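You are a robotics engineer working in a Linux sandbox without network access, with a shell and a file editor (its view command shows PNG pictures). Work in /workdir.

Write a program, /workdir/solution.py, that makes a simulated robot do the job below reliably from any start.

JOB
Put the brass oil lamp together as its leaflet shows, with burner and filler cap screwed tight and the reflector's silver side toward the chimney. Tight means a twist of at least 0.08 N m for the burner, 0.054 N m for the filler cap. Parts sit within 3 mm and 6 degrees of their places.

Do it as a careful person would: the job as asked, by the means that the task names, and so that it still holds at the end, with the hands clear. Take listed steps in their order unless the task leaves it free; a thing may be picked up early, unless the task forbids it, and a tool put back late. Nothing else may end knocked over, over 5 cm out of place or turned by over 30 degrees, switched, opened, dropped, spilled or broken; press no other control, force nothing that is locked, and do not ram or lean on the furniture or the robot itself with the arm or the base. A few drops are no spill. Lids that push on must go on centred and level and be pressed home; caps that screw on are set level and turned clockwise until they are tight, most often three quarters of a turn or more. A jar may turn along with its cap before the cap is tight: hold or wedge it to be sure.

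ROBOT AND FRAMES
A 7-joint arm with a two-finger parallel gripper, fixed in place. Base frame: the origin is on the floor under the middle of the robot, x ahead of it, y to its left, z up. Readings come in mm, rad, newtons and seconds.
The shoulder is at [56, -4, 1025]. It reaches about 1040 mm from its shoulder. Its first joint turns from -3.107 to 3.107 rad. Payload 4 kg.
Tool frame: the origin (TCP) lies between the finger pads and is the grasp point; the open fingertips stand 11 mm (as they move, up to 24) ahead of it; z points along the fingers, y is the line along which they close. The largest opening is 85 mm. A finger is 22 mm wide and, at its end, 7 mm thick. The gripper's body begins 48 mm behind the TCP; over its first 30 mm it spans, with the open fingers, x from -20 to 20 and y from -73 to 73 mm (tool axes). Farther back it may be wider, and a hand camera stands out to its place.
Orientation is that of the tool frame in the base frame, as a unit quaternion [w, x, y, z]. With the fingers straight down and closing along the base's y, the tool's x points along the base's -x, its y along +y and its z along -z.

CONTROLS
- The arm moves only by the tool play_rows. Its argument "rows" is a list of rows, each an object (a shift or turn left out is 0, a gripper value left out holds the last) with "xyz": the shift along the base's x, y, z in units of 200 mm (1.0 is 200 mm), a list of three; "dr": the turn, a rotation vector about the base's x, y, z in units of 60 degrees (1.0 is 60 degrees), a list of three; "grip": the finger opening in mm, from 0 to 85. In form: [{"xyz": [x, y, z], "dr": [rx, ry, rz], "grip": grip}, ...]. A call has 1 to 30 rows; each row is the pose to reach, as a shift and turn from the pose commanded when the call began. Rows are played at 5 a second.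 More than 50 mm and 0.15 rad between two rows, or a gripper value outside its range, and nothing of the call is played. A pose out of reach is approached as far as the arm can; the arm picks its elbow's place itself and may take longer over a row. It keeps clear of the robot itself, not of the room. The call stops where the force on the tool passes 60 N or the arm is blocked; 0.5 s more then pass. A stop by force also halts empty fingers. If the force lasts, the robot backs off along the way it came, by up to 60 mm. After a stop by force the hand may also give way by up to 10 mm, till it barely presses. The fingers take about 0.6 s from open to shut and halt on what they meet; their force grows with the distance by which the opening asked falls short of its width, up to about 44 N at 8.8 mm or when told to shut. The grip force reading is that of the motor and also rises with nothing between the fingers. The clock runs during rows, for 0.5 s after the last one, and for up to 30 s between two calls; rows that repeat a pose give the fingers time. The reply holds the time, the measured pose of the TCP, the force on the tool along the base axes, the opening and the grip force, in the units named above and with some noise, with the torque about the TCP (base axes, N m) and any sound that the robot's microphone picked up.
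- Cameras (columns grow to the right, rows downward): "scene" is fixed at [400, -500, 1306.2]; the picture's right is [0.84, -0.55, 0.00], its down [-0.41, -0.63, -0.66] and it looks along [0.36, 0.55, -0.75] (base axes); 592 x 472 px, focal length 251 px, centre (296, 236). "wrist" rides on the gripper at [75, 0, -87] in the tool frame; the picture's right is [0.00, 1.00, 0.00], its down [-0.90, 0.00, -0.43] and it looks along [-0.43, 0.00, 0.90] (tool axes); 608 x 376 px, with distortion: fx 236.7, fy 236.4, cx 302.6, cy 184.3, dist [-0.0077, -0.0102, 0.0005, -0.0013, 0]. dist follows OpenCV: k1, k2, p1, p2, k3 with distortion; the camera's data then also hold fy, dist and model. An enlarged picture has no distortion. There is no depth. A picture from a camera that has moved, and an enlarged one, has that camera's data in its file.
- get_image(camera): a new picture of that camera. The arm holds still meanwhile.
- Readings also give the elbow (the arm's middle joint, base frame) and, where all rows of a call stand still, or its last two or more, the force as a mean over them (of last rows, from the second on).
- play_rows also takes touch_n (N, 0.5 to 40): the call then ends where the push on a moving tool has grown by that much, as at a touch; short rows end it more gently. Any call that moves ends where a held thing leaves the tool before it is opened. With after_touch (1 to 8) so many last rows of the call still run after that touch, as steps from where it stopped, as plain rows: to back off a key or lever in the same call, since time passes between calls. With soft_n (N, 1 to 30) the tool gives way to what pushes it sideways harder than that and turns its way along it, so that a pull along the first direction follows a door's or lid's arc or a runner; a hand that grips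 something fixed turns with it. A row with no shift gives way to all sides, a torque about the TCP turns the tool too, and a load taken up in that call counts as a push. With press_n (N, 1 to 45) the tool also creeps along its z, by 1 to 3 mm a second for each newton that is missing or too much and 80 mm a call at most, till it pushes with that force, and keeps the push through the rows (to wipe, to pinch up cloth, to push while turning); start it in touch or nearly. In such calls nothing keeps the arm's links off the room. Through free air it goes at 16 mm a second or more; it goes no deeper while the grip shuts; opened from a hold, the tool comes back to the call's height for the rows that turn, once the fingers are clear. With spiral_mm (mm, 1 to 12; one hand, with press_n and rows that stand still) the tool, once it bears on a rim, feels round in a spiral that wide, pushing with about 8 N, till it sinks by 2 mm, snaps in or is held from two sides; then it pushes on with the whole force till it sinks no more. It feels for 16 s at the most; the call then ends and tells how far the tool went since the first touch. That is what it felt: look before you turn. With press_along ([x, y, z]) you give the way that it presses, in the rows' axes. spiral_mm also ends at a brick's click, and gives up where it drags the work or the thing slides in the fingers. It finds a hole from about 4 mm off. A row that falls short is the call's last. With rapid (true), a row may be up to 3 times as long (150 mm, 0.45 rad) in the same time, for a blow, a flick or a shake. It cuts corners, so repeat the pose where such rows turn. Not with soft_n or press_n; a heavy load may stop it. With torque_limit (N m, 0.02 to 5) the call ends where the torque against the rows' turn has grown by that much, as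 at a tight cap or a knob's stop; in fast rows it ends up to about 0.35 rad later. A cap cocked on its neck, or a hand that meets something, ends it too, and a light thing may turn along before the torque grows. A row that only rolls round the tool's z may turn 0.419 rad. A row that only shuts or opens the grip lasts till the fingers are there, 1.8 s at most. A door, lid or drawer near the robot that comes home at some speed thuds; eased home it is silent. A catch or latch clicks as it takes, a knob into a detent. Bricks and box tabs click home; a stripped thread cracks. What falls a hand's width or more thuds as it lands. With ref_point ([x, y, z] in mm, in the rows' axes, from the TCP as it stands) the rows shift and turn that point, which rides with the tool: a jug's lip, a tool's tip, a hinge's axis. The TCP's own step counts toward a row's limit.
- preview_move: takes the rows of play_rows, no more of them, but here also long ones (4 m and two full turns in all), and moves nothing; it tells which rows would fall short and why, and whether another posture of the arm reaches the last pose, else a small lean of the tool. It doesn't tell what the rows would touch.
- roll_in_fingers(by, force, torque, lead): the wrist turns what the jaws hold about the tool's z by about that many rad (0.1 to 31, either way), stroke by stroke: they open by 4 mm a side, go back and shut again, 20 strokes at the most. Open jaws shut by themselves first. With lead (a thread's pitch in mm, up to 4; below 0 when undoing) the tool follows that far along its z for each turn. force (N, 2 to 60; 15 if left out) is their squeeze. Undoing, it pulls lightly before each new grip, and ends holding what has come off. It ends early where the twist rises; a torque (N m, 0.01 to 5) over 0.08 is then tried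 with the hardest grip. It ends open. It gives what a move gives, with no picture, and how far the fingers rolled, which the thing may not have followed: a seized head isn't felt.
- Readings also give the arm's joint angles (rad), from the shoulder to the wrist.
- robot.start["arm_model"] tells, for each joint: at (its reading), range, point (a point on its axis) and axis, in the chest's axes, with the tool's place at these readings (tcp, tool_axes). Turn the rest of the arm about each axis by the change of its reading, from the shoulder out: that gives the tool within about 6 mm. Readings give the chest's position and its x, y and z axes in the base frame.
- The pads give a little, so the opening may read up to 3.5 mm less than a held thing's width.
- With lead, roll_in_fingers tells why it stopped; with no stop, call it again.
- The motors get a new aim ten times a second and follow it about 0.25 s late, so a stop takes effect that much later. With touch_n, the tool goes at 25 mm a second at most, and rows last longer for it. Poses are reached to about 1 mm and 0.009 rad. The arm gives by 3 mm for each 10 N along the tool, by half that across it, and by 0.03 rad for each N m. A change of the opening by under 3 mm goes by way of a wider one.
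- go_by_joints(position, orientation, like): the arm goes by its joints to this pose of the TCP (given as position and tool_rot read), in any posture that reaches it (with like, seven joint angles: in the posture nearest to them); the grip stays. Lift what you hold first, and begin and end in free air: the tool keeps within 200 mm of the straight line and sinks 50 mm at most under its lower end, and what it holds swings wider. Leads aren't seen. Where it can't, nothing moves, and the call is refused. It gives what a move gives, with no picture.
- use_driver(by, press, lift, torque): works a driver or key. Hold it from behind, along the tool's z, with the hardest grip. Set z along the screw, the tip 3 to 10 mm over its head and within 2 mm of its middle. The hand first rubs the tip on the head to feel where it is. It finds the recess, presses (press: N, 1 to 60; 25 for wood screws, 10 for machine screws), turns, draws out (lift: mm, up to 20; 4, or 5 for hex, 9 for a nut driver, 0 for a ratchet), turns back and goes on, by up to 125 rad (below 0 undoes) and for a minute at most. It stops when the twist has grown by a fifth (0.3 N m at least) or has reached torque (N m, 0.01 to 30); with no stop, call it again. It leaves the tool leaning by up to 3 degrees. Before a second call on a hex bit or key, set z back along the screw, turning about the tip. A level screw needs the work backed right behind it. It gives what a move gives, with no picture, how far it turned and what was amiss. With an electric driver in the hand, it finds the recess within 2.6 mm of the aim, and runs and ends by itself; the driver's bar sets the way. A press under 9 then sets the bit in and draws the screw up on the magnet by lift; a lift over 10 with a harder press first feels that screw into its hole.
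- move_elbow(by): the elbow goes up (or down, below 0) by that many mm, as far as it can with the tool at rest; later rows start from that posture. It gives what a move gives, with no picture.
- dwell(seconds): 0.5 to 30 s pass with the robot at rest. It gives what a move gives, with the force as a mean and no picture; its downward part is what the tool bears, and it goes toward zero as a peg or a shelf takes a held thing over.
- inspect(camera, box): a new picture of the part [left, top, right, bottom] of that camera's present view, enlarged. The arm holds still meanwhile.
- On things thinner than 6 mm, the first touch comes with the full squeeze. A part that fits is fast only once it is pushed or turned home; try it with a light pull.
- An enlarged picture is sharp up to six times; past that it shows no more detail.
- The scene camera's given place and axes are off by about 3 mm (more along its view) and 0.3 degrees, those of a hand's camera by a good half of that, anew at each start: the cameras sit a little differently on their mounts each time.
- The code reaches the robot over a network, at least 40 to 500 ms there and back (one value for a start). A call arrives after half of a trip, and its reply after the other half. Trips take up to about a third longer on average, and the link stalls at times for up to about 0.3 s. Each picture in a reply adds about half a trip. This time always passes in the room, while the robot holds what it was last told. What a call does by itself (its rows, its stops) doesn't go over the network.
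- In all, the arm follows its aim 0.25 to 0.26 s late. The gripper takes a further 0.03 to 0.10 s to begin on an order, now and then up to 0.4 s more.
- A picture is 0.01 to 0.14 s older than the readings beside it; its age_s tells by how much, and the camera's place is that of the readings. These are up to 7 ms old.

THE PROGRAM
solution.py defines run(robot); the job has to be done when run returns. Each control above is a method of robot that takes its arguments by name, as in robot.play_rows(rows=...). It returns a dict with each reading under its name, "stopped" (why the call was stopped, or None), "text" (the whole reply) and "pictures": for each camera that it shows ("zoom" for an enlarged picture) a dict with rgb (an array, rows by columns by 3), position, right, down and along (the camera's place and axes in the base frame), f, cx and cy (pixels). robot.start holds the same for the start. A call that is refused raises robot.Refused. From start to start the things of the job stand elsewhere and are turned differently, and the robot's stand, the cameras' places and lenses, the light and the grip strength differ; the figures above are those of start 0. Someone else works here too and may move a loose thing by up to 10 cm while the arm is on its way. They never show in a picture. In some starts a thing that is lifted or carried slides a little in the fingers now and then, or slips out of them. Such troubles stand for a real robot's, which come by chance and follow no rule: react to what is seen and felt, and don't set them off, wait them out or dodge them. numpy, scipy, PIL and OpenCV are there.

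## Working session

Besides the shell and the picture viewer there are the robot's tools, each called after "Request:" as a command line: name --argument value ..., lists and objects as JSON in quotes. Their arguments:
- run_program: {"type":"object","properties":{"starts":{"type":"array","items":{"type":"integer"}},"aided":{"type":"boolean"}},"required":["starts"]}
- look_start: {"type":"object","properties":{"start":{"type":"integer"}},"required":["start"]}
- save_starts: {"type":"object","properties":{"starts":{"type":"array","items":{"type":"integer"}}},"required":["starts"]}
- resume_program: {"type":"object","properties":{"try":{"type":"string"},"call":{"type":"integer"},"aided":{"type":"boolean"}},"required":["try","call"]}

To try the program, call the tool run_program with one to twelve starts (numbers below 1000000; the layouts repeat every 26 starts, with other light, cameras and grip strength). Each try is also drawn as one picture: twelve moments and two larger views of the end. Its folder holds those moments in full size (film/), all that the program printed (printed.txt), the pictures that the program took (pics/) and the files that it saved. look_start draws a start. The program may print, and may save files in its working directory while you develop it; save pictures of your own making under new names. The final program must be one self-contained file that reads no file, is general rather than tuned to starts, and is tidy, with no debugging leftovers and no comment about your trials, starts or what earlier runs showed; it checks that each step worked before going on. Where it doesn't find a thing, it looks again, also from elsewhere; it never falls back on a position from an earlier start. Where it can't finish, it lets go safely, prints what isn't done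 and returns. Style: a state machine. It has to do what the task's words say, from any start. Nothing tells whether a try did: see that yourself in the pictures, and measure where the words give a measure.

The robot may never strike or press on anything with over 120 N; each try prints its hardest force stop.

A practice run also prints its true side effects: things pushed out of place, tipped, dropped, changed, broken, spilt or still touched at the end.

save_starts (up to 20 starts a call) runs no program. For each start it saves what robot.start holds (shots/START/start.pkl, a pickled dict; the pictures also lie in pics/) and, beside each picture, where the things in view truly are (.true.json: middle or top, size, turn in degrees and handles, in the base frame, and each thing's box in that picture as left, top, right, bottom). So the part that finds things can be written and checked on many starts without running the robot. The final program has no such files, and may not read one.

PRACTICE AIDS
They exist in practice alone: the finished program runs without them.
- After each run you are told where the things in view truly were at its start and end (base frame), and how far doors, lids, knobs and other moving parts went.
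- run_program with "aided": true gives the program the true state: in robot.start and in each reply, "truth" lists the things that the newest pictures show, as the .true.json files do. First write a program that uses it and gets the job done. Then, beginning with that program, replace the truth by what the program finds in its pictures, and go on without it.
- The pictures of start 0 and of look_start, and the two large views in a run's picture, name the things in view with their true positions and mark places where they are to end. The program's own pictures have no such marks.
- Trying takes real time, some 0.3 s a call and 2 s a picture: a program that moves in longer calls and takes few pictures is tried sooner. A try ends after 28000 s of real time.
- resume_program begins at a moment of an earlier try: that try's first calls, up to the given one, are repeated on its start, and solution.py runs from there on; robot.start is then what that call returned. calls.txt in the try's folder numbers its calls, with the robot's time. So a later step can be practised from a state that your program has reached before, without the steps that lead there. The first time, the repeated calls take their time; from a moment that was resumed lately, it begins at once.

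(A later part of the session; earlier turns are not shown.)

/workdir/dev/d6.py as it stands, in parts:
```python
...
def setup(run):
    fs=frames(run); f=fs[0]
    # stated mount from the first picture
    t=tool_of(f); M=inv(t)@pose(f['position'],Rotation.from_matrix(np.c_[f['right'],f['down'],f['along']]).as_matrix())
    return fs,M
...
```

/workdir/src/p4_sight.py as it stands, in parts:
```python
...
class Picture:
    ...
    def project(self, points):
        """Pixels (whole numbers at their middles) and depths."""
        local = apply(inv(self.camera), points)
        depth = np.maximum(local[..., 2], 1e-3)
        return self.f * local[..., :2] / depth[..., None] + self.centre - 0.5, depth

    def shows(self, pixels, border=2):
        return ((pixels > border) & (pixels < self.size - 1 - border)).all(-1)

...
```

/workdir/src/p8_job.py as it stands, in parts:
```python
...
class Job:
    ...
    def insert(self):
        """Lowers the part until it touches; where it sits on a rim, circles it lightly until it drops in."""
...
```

```bash
cd /workdir && for s in 5 19 24 21; do grep "DROP wick\|DROP dome\|DROP burner\|DROP refl" runs/034_start$s/printed.txt | grep -v "tilt [0-2] "; done; cat > /tmp/a11.py <<'E'
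import sys; sys.path.insert(0,'dev')
from off import *
def crop(run,name,size):
    fs,M=setup(run); out=[]
    for f in fs[-8:]:
        p=P(f,M); c=np.array(f['truth'][name]['centre'],float); px,d=p.project(c); r=size*p.f/d
        if p.shows(px,20):
            im=cv2.getRectSubPix(p.d['rgb'],(int(2*r),int(2*r)),tuple(map(float,px))); out.append(cv2.resize(np.clip(im*1.3,0,255).astype(np.uint8),(280,280),interpolation=cv2.INTER_CUBIC))
    return out
ims=[]
for s,name,size in [(5,'wick',70),(19,'wick',90),(9,'reflector',90),(24,'dome',40)]:
    o=crop(f'runs/034_start{s}',name,size)[:4]; ims+=o+[np.zeros((280,280,3),np.uint8)]*(4-len(o))
cat(ims,'/tmp/m.png',4)
E
python /tmp/a11.py
```

```text
DROP wick 89 from [521. 211. 744.] now [537.0, 197.0, 767.0] tilt 90 yaw 75.0
DROP burner 58 from [ 440. -136.  740.] now [419.0, -153.0, 761.0] tilt 60 yaw 99.0
DROP wick 92 from [539.  72. 744.] now [525.0, 57.0, 768.0] tilt 89 yaw -39.0
DROP reflector 67 from [593.  65. 745.] now [504.0, 56.0, 775.0] tilt 98 yaw -105.0
DROP burner 61 from [686. -79. 740.] now [672.0, -52.0, 761.0] tilt 60 yaw -150.0
DROP reflector 76 from [620. 103. 745.] now [596.0, 306.0, 4.0] tilt 90 yaw 157.0
DROP burner 85 from [ 482. -228.  740.] now [496.0, -207.0, 761.0] tilt 60 yaw -175.0
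DROP dome 68 from [636. -30. 740.] now [539.0, -34.0, 759.0] tilt 120 yaw 53.0
DROP reflector 93 from [636. -57. 745.] now [610.0, -57.0, 810.0] tilt 25 yaw -102.0
DROP burner 68 from [ 484. -153.  740.] now [521.0, -148.0, 761.0] tilt 60 yaw 18.0
```

View /tmp/m.png

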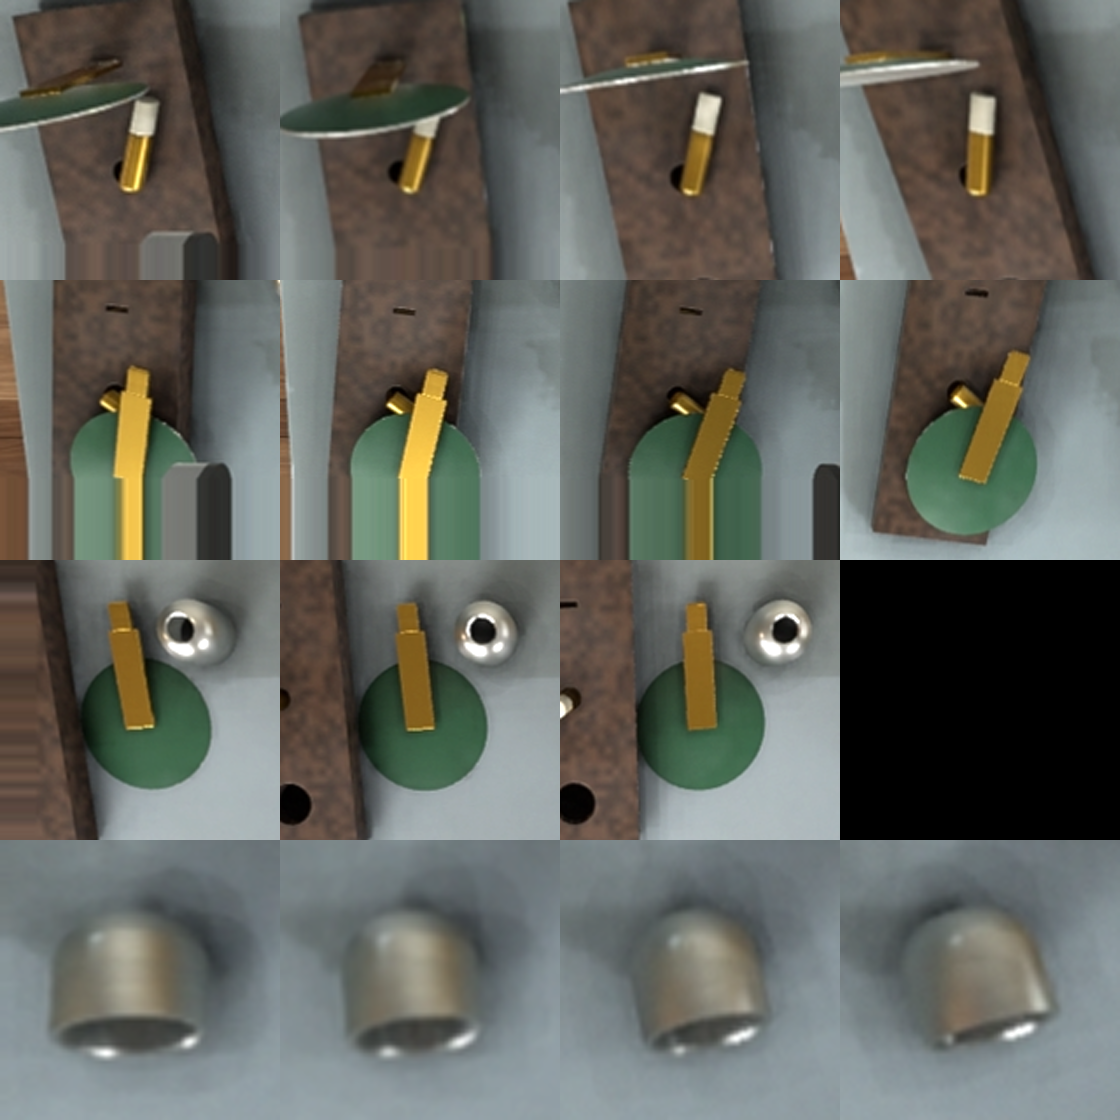

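```bash
cd /workdir; ls; cat build.sh; wc -l src/*; ls keep | tail -20
```

```text
__pycache__
build.sh
dev
keep
m.png
m2.png
mont.py
pics
runs
shots
show.sh
solution.py
src
start0
#!/bin/bash
cd /workdir
if [ "$1" = final ]; then cat src/p[1-9]*.py > solution.py; else cat src/p[1-9]*.py dev/log.py dev/log2.py > solution.py; fi
python -m py_compile solution.py && wc -l solution.py
  151 src/p1_geom.py
  139 src/p2_plan.py
  185 src/p3_arm.py
  277 src/p4_sight.py
  221 src/p5_find.py
  186 src/p6_eyes.py
  195 src/p7_grasp.py
  337 src/p8_job.py
 1691 total
solution_032.py
src_032
```

```bash
cd /workdir; cat src/p1_geom.py src/p2_plan.py src/p3_arm.py
```

```text
"""Assembles the oil lamp: filler cap, burner, wick, flame dome, reflector, chimney.

Lengths are in mm, angles in rad, poses are 4 x 4 matrices in the base frame.
A part's own frame has its origin in the middle of its foot and z along its axis.
"""
import copy
import enum
import itertools
from collections import namedtuple

import cv2
import numpy as np
from scipy import ndimage
from scipy.spatial.transform import Rotation

# ----------------------------------------------------------------------------- geometry

DEG = np.pi / 180
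UP = np.array([0.0, 0.0, 1.0])


class Setback(Exception):
    """A step did not go as it should; the state machine decides what follows."""


def rot(x=0.0, y=0.0, z=0.0):
    return Rotation.from_rotvec([x, y, z]).as_matrix()


def turn_of(matrix):
    return Rotation.from_matrix(matrix).as_rotvec()


def pose(place=(0, 0, 0), turn=None):
    out = np.eye(4)
    out[:3, 3] = place
    if turn is not None:
        out[:3, :3] = turn
    return out


def inv(frame):
    return pose(-frame[:3, :3].T @ frame[:3, 3], frame[:3, :3].T)


def apply(frame, points):
    return np.asarray(points, float) @ frame[:3, :3].T + frame[:3, 3]


def shifted(frame, shift):
    return pose(frame[:3, 3] + shift, frame[:3, :3])


def wrap(angle):
    return (angle + np.pi) % (2 * np.pi) - np.pi


def yaw_of(frame):
    return np.arctan2(-frame[0, 1], frame[1, 1])


def tilt_of(frame):
    return np.arccos(np.clip(frame[2, 2], -1, 1))


def toward(angle):
    return np.array([np.cos(angle), np.sin(angle), 0.0])


def hand_pose(place, heading, lean=0.0):
    """Tool pose with the camera on the side `heading` and the fingers leaning that way."""
    return pose(place, rot(z=heading) @ rot(y=-lean) @ np.diag([1.0, -1.0, -1.0]))


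def heading_of(tool):
    return np.arctan2(tool[0, 1], -tool[1, 1])


def lean_of(tool):
    return np.arctan2(tool[:3, 2] @ toward(heading_of(tool)), -tool[2, 2])


def tips_ahead(opening):
    """How far the fingertips stand ahead of the TCP."""
    return float(np.interp(opening, [0, 12, 25, 40, 55, 70, 85], [24.1, 24.3, 23.8, 22.4, 19.9, 16.1, 11]))


# ----------------------------------------------------------------------------- the parts

FILLER = np.array([-40.0, -12.0, 0.0])
SOCKET = np.array([0.0, 47.0, 0.0])
DISC_MIDDLE = np.array([0.0, -4.5, 75.0])

# Where a part's foot is while it stands in the parts block.
IN_BLOCK = {"burner": (0, -60.3, 13), "wick": (0, 5, 4), "reflector": (0, 60.4, 5)}

# Where each part's foot ends, in the frame of the lamp's base.
SEAT = {
    "cap": FILLER + [0, 0, 55.5],
    "burner": np.array([0.0, 0.0, 57.0]),
    "wick": np.array([0.0, 0.0, 68.0]),
    "dome": np.array([0.0, 0.0, 87.0]),
    "reflector": SOCKET + [0, 0, 57.0],
    "chimney": np.array([0.0, 0.0, 87.0]),
}
ORDER = list(SEAT)
THREADED = ("cap", "burner")
ROUND = ("cap", "burner", "wick", "dome", "chimney")

# How far above its seat a part first meets the lamp, and how far at most when it is home or on its thread.
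RIM = {"cap": 10, "burner": 8.5, "wick": 34, "dome": 28, "reflector": 17, "chimney": 34}
HOME = {"cap": 7.0, "burner": 6.5, "wick": 1.6, "dome": 1.6, "reflector": 1.6, "chimney": 1.6}

# A part's width in the fingers, the openings to take it and to let it go, the fingertips' height above its foot.
Grip = namedtuple("Grip", "width wide loose tips")
GRIP = {
    "base": Grip(32.2, 44, 42, 59.5),
    "cap": Grip(24.3, 42, 32, 4),
    "burner": Grip(54, 72, 64, 22),
    "wick": Grip(10.5, 28, 22, 35.5),
    "dome": Grip(36.6, 54, 48, 15.5),
    "reflector": Grip(6, 28, 26, 81),
    "chimney": Grip(36.5, 56, 52, 128),
}


def grip_point(name, higher=0.0):
    """The point of a part that lies between the fingertips."""
    return np.array([0.0, DISC_MIDDLE[1] * (name == "reflector"), GRIP[name].tips + higher])


def drum(radius, bottom, top, at=(0, 0, 0)):
    return pose(np.add(at, [0, 0, (bottom + top) / 2])), np.array([radius, (top - bottom) / 2])


def brick(width, depth, bottom, top, at=(0, 0, 0)):
    return pose(np.add(at, [0, 0, (bottom + top) / 2])), np.array([width, depth, top - bottom]) / 2


# Solids for keeping clear: a pose and the half sizes of a cylinder (two) or a box (three).
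SOLIDS = {
    "base": [drum(60, 0, 50), drum(42, 50, 55), drum(15.7, 50, 66), drum(7.5, 50, 64, FILLER),
             brick(21, 11.4, 50, 74, SOCKET)],
    "cap": [drum(12.4, 0, 15)],
    "burner": [drum(16, 0, 12), drum(20, 12, 24), drum(27, 24, 45)],
    "wick": [drum(5.5, 0, 47)],
    "dome": [drum(18.3, 0, 34)],
    "chimney": [drum(24, 0, 20), drum(29, 20, 70), drum(24, 70, 90), drum(18.3, 90, 165)],
    "reflector": [(pose(DISC_MIDDLE, rot(x=np.pi / 2)), np.array([42.0, 3.0])), brick(16, 3, 0, 75)],
    "block": [brick(80, 180, 0, 22)],
}


# ----------------------------------------------------------------------------- keeping clear

def skin(frame, half, spacing):
    """Points on the surface of a solid."""
    def span(h):
        return np.linspace(-h, h, int(np.ceil(2 * h / spacing)) + 1)

    if len(half) == 3:
        grid = np.stack(np.meshgrid(*map(span, half)), -1).reshape(-1, 3)
        return apply(frame, grid[(np.abs(grid) > half - 1e-6).any(1)])
    points = []
    for radius in np.arange(half[0], 0, -spacing):
        angles = np.linspace(0, 2 * np.pi, max(6, int(2 * np.pi * radius / spacing)), endpoint=False)
        for z in span(half[1]) if radius == half[0] else (-half[1], half[1]):
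            points += [(radius * np.cos(a), radius * np.sin(a), z) for a in angles]
    return apply(frame, points)


def distance_to(frame, half, points):
    """Distance from points to a solid, below zero inside it."""
    local = (points - frame[:3, 3]) @ frame[:3, :3]
    if len(half) == 2:
        local = np.stack([np.hypot(local[..., 0], local[..., 1]), local[..., 2]], -1)
    beyond = np.abs(local) - half
    return np.sqrt((np.maximum(beyond, 0) ** 2).sum(-1)) + np.minimum(beyond.max(-1), 0)


def span_box(x0, x1, y0, y1, z0, z1):
    low, high = np.array([x0, y0, z0], float), np.array([x1, y1, z1], float)
    return pose((low + high) / 2), np.abs(high - low) / 2


def link_box(start, end, width, thickness):
    """A finger link between two (y, z) points of the tool frame."""
    step = np.subtract(end, start)
    middle = np.add(start, end) / 2
    turn = rot(x=np.arctan2(step[1], step[0]))
    return pose([0, *middle], turn), np.array([width, np.hypot(*step) + thickness, thickness]) / 2


def finger_solids(opening):
    tip, inner = tips_ahead(opening), opening / 2
    knuckle = np.interp(opening, [0, 25, 55, 85], [57, 61, 64, 63]), -np.interp(opening, [0, 25, 55, 85], [63, 69, 78, 87])
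    solids = []
    for side in (-1, 1):
        solids += [span_box(-11, 11, side * inner, side * (inner + 7), tip - 38, tip),
                   span_box(-8, 8, side * (inner + 7), side * (inner + 13), tip - 44, tip - 6),
                   link_box((side * (inner + 7), tip - 44), (side * (inner + 26), tip - 51), 30, 13),
                   link_box((side * (inner + 26), tip - 51), (side * knuckle[0], knuckle[1]), 28, 13),
                   link_box((side * (inner + 7), tip - 44), (side * 13, -78), 39, 13)]
    return solids


HAND_BODY = [span_box(-16, 16, -26, 26, -66, -48), span_box(-16, 16, -42, 42, -103, -66),
             drum(38, -150, -103), drum(47, -260, -150), span_box(-56, -33, -15, 15, -121, -82),
             span_box(60, 96, -15, 15, -118, -82), span_box(35, 70, -6, 6, -128, -104),
             span_box(35, 80, -48, 48, -172, -134)]
BODY_POINTS = np.vstack([skin(*solid, 16) for solid in HAND_BODY])
PART_POINTS = {name: np.vstack([skin(*solid, 10) for solid in solids]) for name, solids in SOLIDS.items()}


def hand_points(*openings):
    return np.vstack([BODY_POINTS] + [skin(*solid, 12) for gap in openings for solid in finger_solids(gap)])


class Reach:
    """What the arm can reach with its elbow up."""

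    def __init__(self, start):
        model = start["arm_model"]
        joints = np.array(model["point"]) + start["chest position"]
        self.shoulder = np.array([*joints[0, :2], joints[1, 2]])
        self.upper = np.linalg.norm(joints[3] - joints[1])
        self.fore = np.linalg.norm(joints[5] - joints[3])
        self.hand = np.linalg.norm(np.add(model["tcp"], start["chest position"]) - joints[5])

    def bearing(self, place):
        return np.arctan2(place[1] - self.shoulder[1], place[0] - self.shoulder[0])

    def joints(self, tool):
        wrist = tool[:3, 3] - self.hand * tool[:3, 2] - self.shoulder
        cosine = (wrist @ wrist - self.upper ** 2 - self.fore ** 2) / (2 * self.upper * self.fore)
        elbow = np.arccos(np.clip(cosine, -1, 1))
        swing = np.arctan2(wrist[1], wrist[0])
        lift = (np.arctan2(np.hypot(*wrist[:2]), wrist[2])
                - np.arctan2(self.fore * np.sin(elbow), self.upper + self.fore * np.cos(elbow)))
        rest = (rot(z=swing) @ rot(y=lift + elbow)).T @ tool[:3, :3] @ np.diag([-1.0, -1.0, 1.0])
        return np.array([swing, lift, 0.0, elbow, -np.arctan2(rest[1, 2], rest[0, 2]),
                         np.arccos(np.clip(rest[2, 2], -1, 1)), -np.arctan2(rest[2, 1], -rest[2, 0])])

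    def allows(self, tool, spare=0.0):
        q = self.joints(tool)
        return (q[1] > 0.1 + spare / 2 and 0.3 + spare < q[3] < 2.4 and abs(q[4]) < 2.0
                and 0.15 < q[5] < 1.95 - spare / 2 and abs(q[6]) < 2.85)


class World:
    """The table and the things on it, as last seen."""

    def __init__(self):
        self.table = 740.0
        self.map = None
        self.poses = {}
        self.on_lamp = {}

    def put(self, name, frame):
        self.poses[name] = frame
        if name == "base":
            self.poses.update({part: frame @ own for part, own in self.on_lamp.items()})

    def seat(self, name):
        return self.poses["base"] @ pose(SEAT[name])

    def lamp(self):
        return ("base", *self.on_lamp)

    def solids(self, without=()):
        return [(frame @ own, half) for name, frame in self.poses.items()
                if name not in without for own, half in SOLIDS[name]]

    def clearance(self, tools, points, without=(), table=False, clutter=False):
        """Least distance from points that ride with the tool to anything else, 60 at most."""
        least, solids = 60.0, self.solids(without)
        for tool in tools:
            cloud = apply(tool, points)
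            low, high = cloud.min(0), cloud.max(0)
            if table:
                least = min(least, low[2] - self.table)
            if clutter and self.map:
                least = min(least, self.map.distance(cloud - self.table * UP))
            for frame, half in solids:
                centre, size = frame[:3, 3], np.linalg.norm(half)
                if np.linalg.norm(np.clip(centre, low, high) - centre) < size + least:
                    least = min(least, distance_to(frame, half, cloud).min())
            if least < -5:
                break
        return least


# ----------------------------------------------------------------------------- the arm

CAMERA_IN_TOOL = np.array([75.0, 0.0, -87.0])


class Arm:
    """Moves the tool and keeps the newest readings."""

    def __init__(self, robot, world):
        self.robot, self.world = robot, world
        self.reach = Reach(robot.start)
        self.opening = 85.0
        self.held = None
        self.in_hand = None
        self.note(robot.start)

    def note(self, reply):
        self.reply = reply
        w, x, y, z = reply["tool_rot"]
        self.tool = pose(reply["position"], Rotation.from_quat([x, y, z, w]).as_matrix())
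        self.gap = reply["finger_gap"]
        if self.held:
            self.world.put(self.held, self.tool @ self.in_hand)
        return reply

    @property
    def place(self):
        return self.tool[:3, 3].copy()

    @property
    def roll(self):
        return self.coordinates(self.tool, near=self.reply["joint angles"][6])[3]

    def play(self, steps, **options):
        """Plays (shift, turn) steps; returns why the call was stopped, if it was."""
        rows = [{"xyz": (np.asarray(shift) / 200).tolist(), "dr": (np.asarray(turn) / (60 * DEG)).tolist(),
                 "grip": float(self.opening)} for shift, turn in steps]
        reply = self.note(self.robot.play_rows(rows=rows, **options))
        if self.held and (self.gap < GRIP[self.held].width - 4.5 or "left the" in (reply["stopped"] or "")):
            name, self.held = self.held, None
            raise Setback(f"the {name} slipped out of the fingers")
        if "out of reach" in reply["text"]:
            return "out of reach"
        return reply["stopped"]

    def shift(self, shift, turn=(0, 0, 0), step=25.0, turn_step=0.1, rest=1, **options):
        """A straight move from the commanded pose."""
        shift, turn = np.array(shift, float), np.array(turn, float)
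        count = int(max(1, np.ceil(np.linalg.norm(shift) / step), np.ceil(np.linalg.norm(turn) / turn_step)))
        for first in range(0, count, 28):
            rows = min(28, count - first)
            steps = [(shift * k / count, turn * k / count) for k in range(1, rows + 1)]
            stop = self.play(steps + steps[-1:] * (rest if first + rows == count else 0), **options)
            if stop:
                return stop
        return None

    def follow(self, tools):
        """Passes through closely spaced poses in free air."""
        for first in range(0, len(tools), 22):
            steps = [(tool[:3, 3] - self.place, turn_of(tool[:3, :3] @ self.tool[:3, :3].T))
                     for tool in tools[first:first + 22]]
            stop = self.play(steps + steps[-1:])
            if stop:
                raise Setback(f"the way was not free ({stop[:60]})")

    def go_straight(self, goal, **options):
        return self.shift(goal[:3, 3] - self.place, turn_of(goal[:3, :3] @ self.tool[:3, :3].T), **options)

    def feel_to(self, goal):
        """A slow straight move that must not touch anything."""
        stop = self.go_straight(goal, step=4, touch_n=5)
        if stop:
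            raise Setback(f"the way was not free ({stop[:60]})")

    def settle(self, goal, point=(0, 0, 0), within=0.45, tries=5):
        """Corrects small errors until a point of the tool is level with where the goal has it."""
        for _ in range(tries):
            error = apply(goal, point) - apply(self.tool, point)
            turn = turn_of(goal[:3, :3] @ self.tool[:3, :3].T)
            if np.hypot(*error[:2]) < within and abs(error[2]) < 1.2 and np.linalg.norm(turn) < 0.012:
                return
            if np.linalg.norm(self.reply["contact_force"]) > 8:
                raise Setback("the hand bears on something")
            self.shift(error - np.cross(turn, self.tool[:3, :3] @ point), turn)

    def unwind(self, goal):
        """Goes by the joints to a pose high over the table, ending with the elbow up."""
        x, y, z, w = Rotation.from_matrix(goal[:3, :3]).as_quat()
        self.note(self.robot.go_by_joints(position=goal[:3, 3].tolist(), orientation=[w, x, y, z],
                                          like=self.reach.joints(goal).tolist()))

    def load(self):
        """The weight that the tool bears, in N."""
        return -self.note(self.robot.dwell(seconds=1.5))["mean force"][2]

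    def set_opening(self, opening):
        self.opening = opening
        self.play([((0, 0, 0), (0, 0, 0))] * 2)

    def grasp(self, name):
        self.set_opening(0.0)
        if abs(self.gap - GRIP[name].width) > 4:
            raise Setback(f"the fingers shut to {self.gap:.0f} mm on the {name}")

    def let_go(self, opening):
        self.held = None
        self.set_opening(max(opening, self.gap + 6) if self.opening == 0 else opening)

    # Free moves are straight in place, lean and roll, the heading counted from the arm's bearing.

    def coordinates(self, tool, near=0.0):
        roll = heading_of(tool) - self.reach.bearing(tool[:3, 3])
        return np.array([*tool[:3, 3], near + wrap(roll - near), lean_of(tool)])

    def tool_at(self, coordinates):
        return hand_pose(coordinates[:3], coordinates[3] + self.reach.bearing(coordinates), coordinates[4])

    def leg(self, start, end, step=30.0, eased=True):
        change = end - start
        count = int(np.ceil(max(np.linalg.norm(change[:3]) / step,
                                (abs(change[3]) + abs(change[4]) + np.linalg.norm(change[:2]) / 500) / 0.13, 1)))
        marks = np.arange(1, count + 1, dtype=float)
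        if eased and count > 1:
            marks = np.r_[0.25, np.linspace(0.8, count - 0.8, count), count - 0.25, count]
        return [self.tool_at(start + change * mark / count) for mark in marks]

    def points(self):
        cloud = hand_points(self.gap if self.held else self.opening)
        return np.vstack([cloud, apply(self.in_hand, PART_POINTS[self.held])]) if self.held else cloud

    def reachable(self, coordinates):
        """The same pose, moved toward or away from the shoulder as far as is needed to reach it."""
        for pull in sorted(range(-190, 200, 10), key=abs):
            other = coordinates - np.r_[pull * toward(self.reach.bearing(coordinates)), 0, 0]
            if self.reach.allows(self.tool_at(other), 0.03 if pull else 0):
                return other
        return coordinates

    def within_reach(self, tool):
        return self.tool_at(self.reachable(self.coordinates(tool)))

    def routes(self, start, end, lowest):
        """Ways that rise, cross and sink, the low and short ones first."""
        across = np.cross(UP, end[:3] - start[:3])
        across = np.r_[across / max(np.linalg.norm(across), 1e-6), 0, 0]
        options = itertools.product((0, 15, 35, 60, 90, 125, 165, 210, 260), (0, -60, 60, -120, 120))
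        for rise, aside in sorted(options, key=lambda option: option[0] + 0.4 * abs(option[1])):
            height = max(min(start[2], self.world.table + 260), end[2], lowest) + rise
            first, last = (np.r_[c[:2], height, c[3:]] for c in (start, end))
            vias = [first, (first + last) / 2 + aside * across, last] if aside else [first, last]
            yield [start] + [self.reachable(via) for via in vias] + [end]

    def detours(self, start, end, lowest):
        """Ways through two scattered poses, for where no plain route is free."""
        chance = np.random.default_rng(0)
        for spread in np.linspace(0.2, 1.3, 300):
            height = max(end[2], lowest) + spread * chance.uniform(0, 220)
            vias = [np.r_[c[:2], height, c[3:]] + spread * chance.integers(2) * chance.normal(0, [60, 60, 30, 0.4, 0.2])
                    for c in (start, end)]
            yield [start] + [self.reachable(via) for via in vias] + [end]

    def travel(self, goal, margin=22.0):
        """Goes to a pose round or over the things on the table; an empty hand passes over them all."""
        start, end = self.coordinates(self.tool, near=self.roll), self.coordinates(goal)
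        far = np.linalg.norm((end - start)[:2]) > 70
        lowest = self.world.table + 215 if far and not self.held else 0
        cloud, without = self.points(), (self.held,)

        def room(tools):
            return self.world.clearance(tools, cloud, without, table=True, clutter=True)

        at_start, at_end = room([self.tool]), room([goal])
        for wanted, ways in itertools.product((margin, margin / 3), (self.routes, self.detours)):
            for route in ways(start, end, lowest):
                needs = [min(wanted, at_start - 1.5)] + [wanted] * (len(route) - 3) + [min(wanted, at_end - 1.5)]
                legs = [(a, b, need) for a, b, need in zip(route, route[1:], needs) if np.abs(b - a) @ [1, 1, 1, 99, 99] > 1]
                if all(self.reach.allows(tool, -0.1) or abs(a[3]) > 2.6 for a, b, _ in legs for tool in self.leg(a, b, 40, False)) and all(
                        room(self.leg(a, b, 14, False)) >= need for a, b, need in legs[::-1]):
                    for a, b, _ in legs:
                        self.follow(self.leg(a, b, 24 if self.held else 36))
                    return
        raise Setback("there is no clear way")
```

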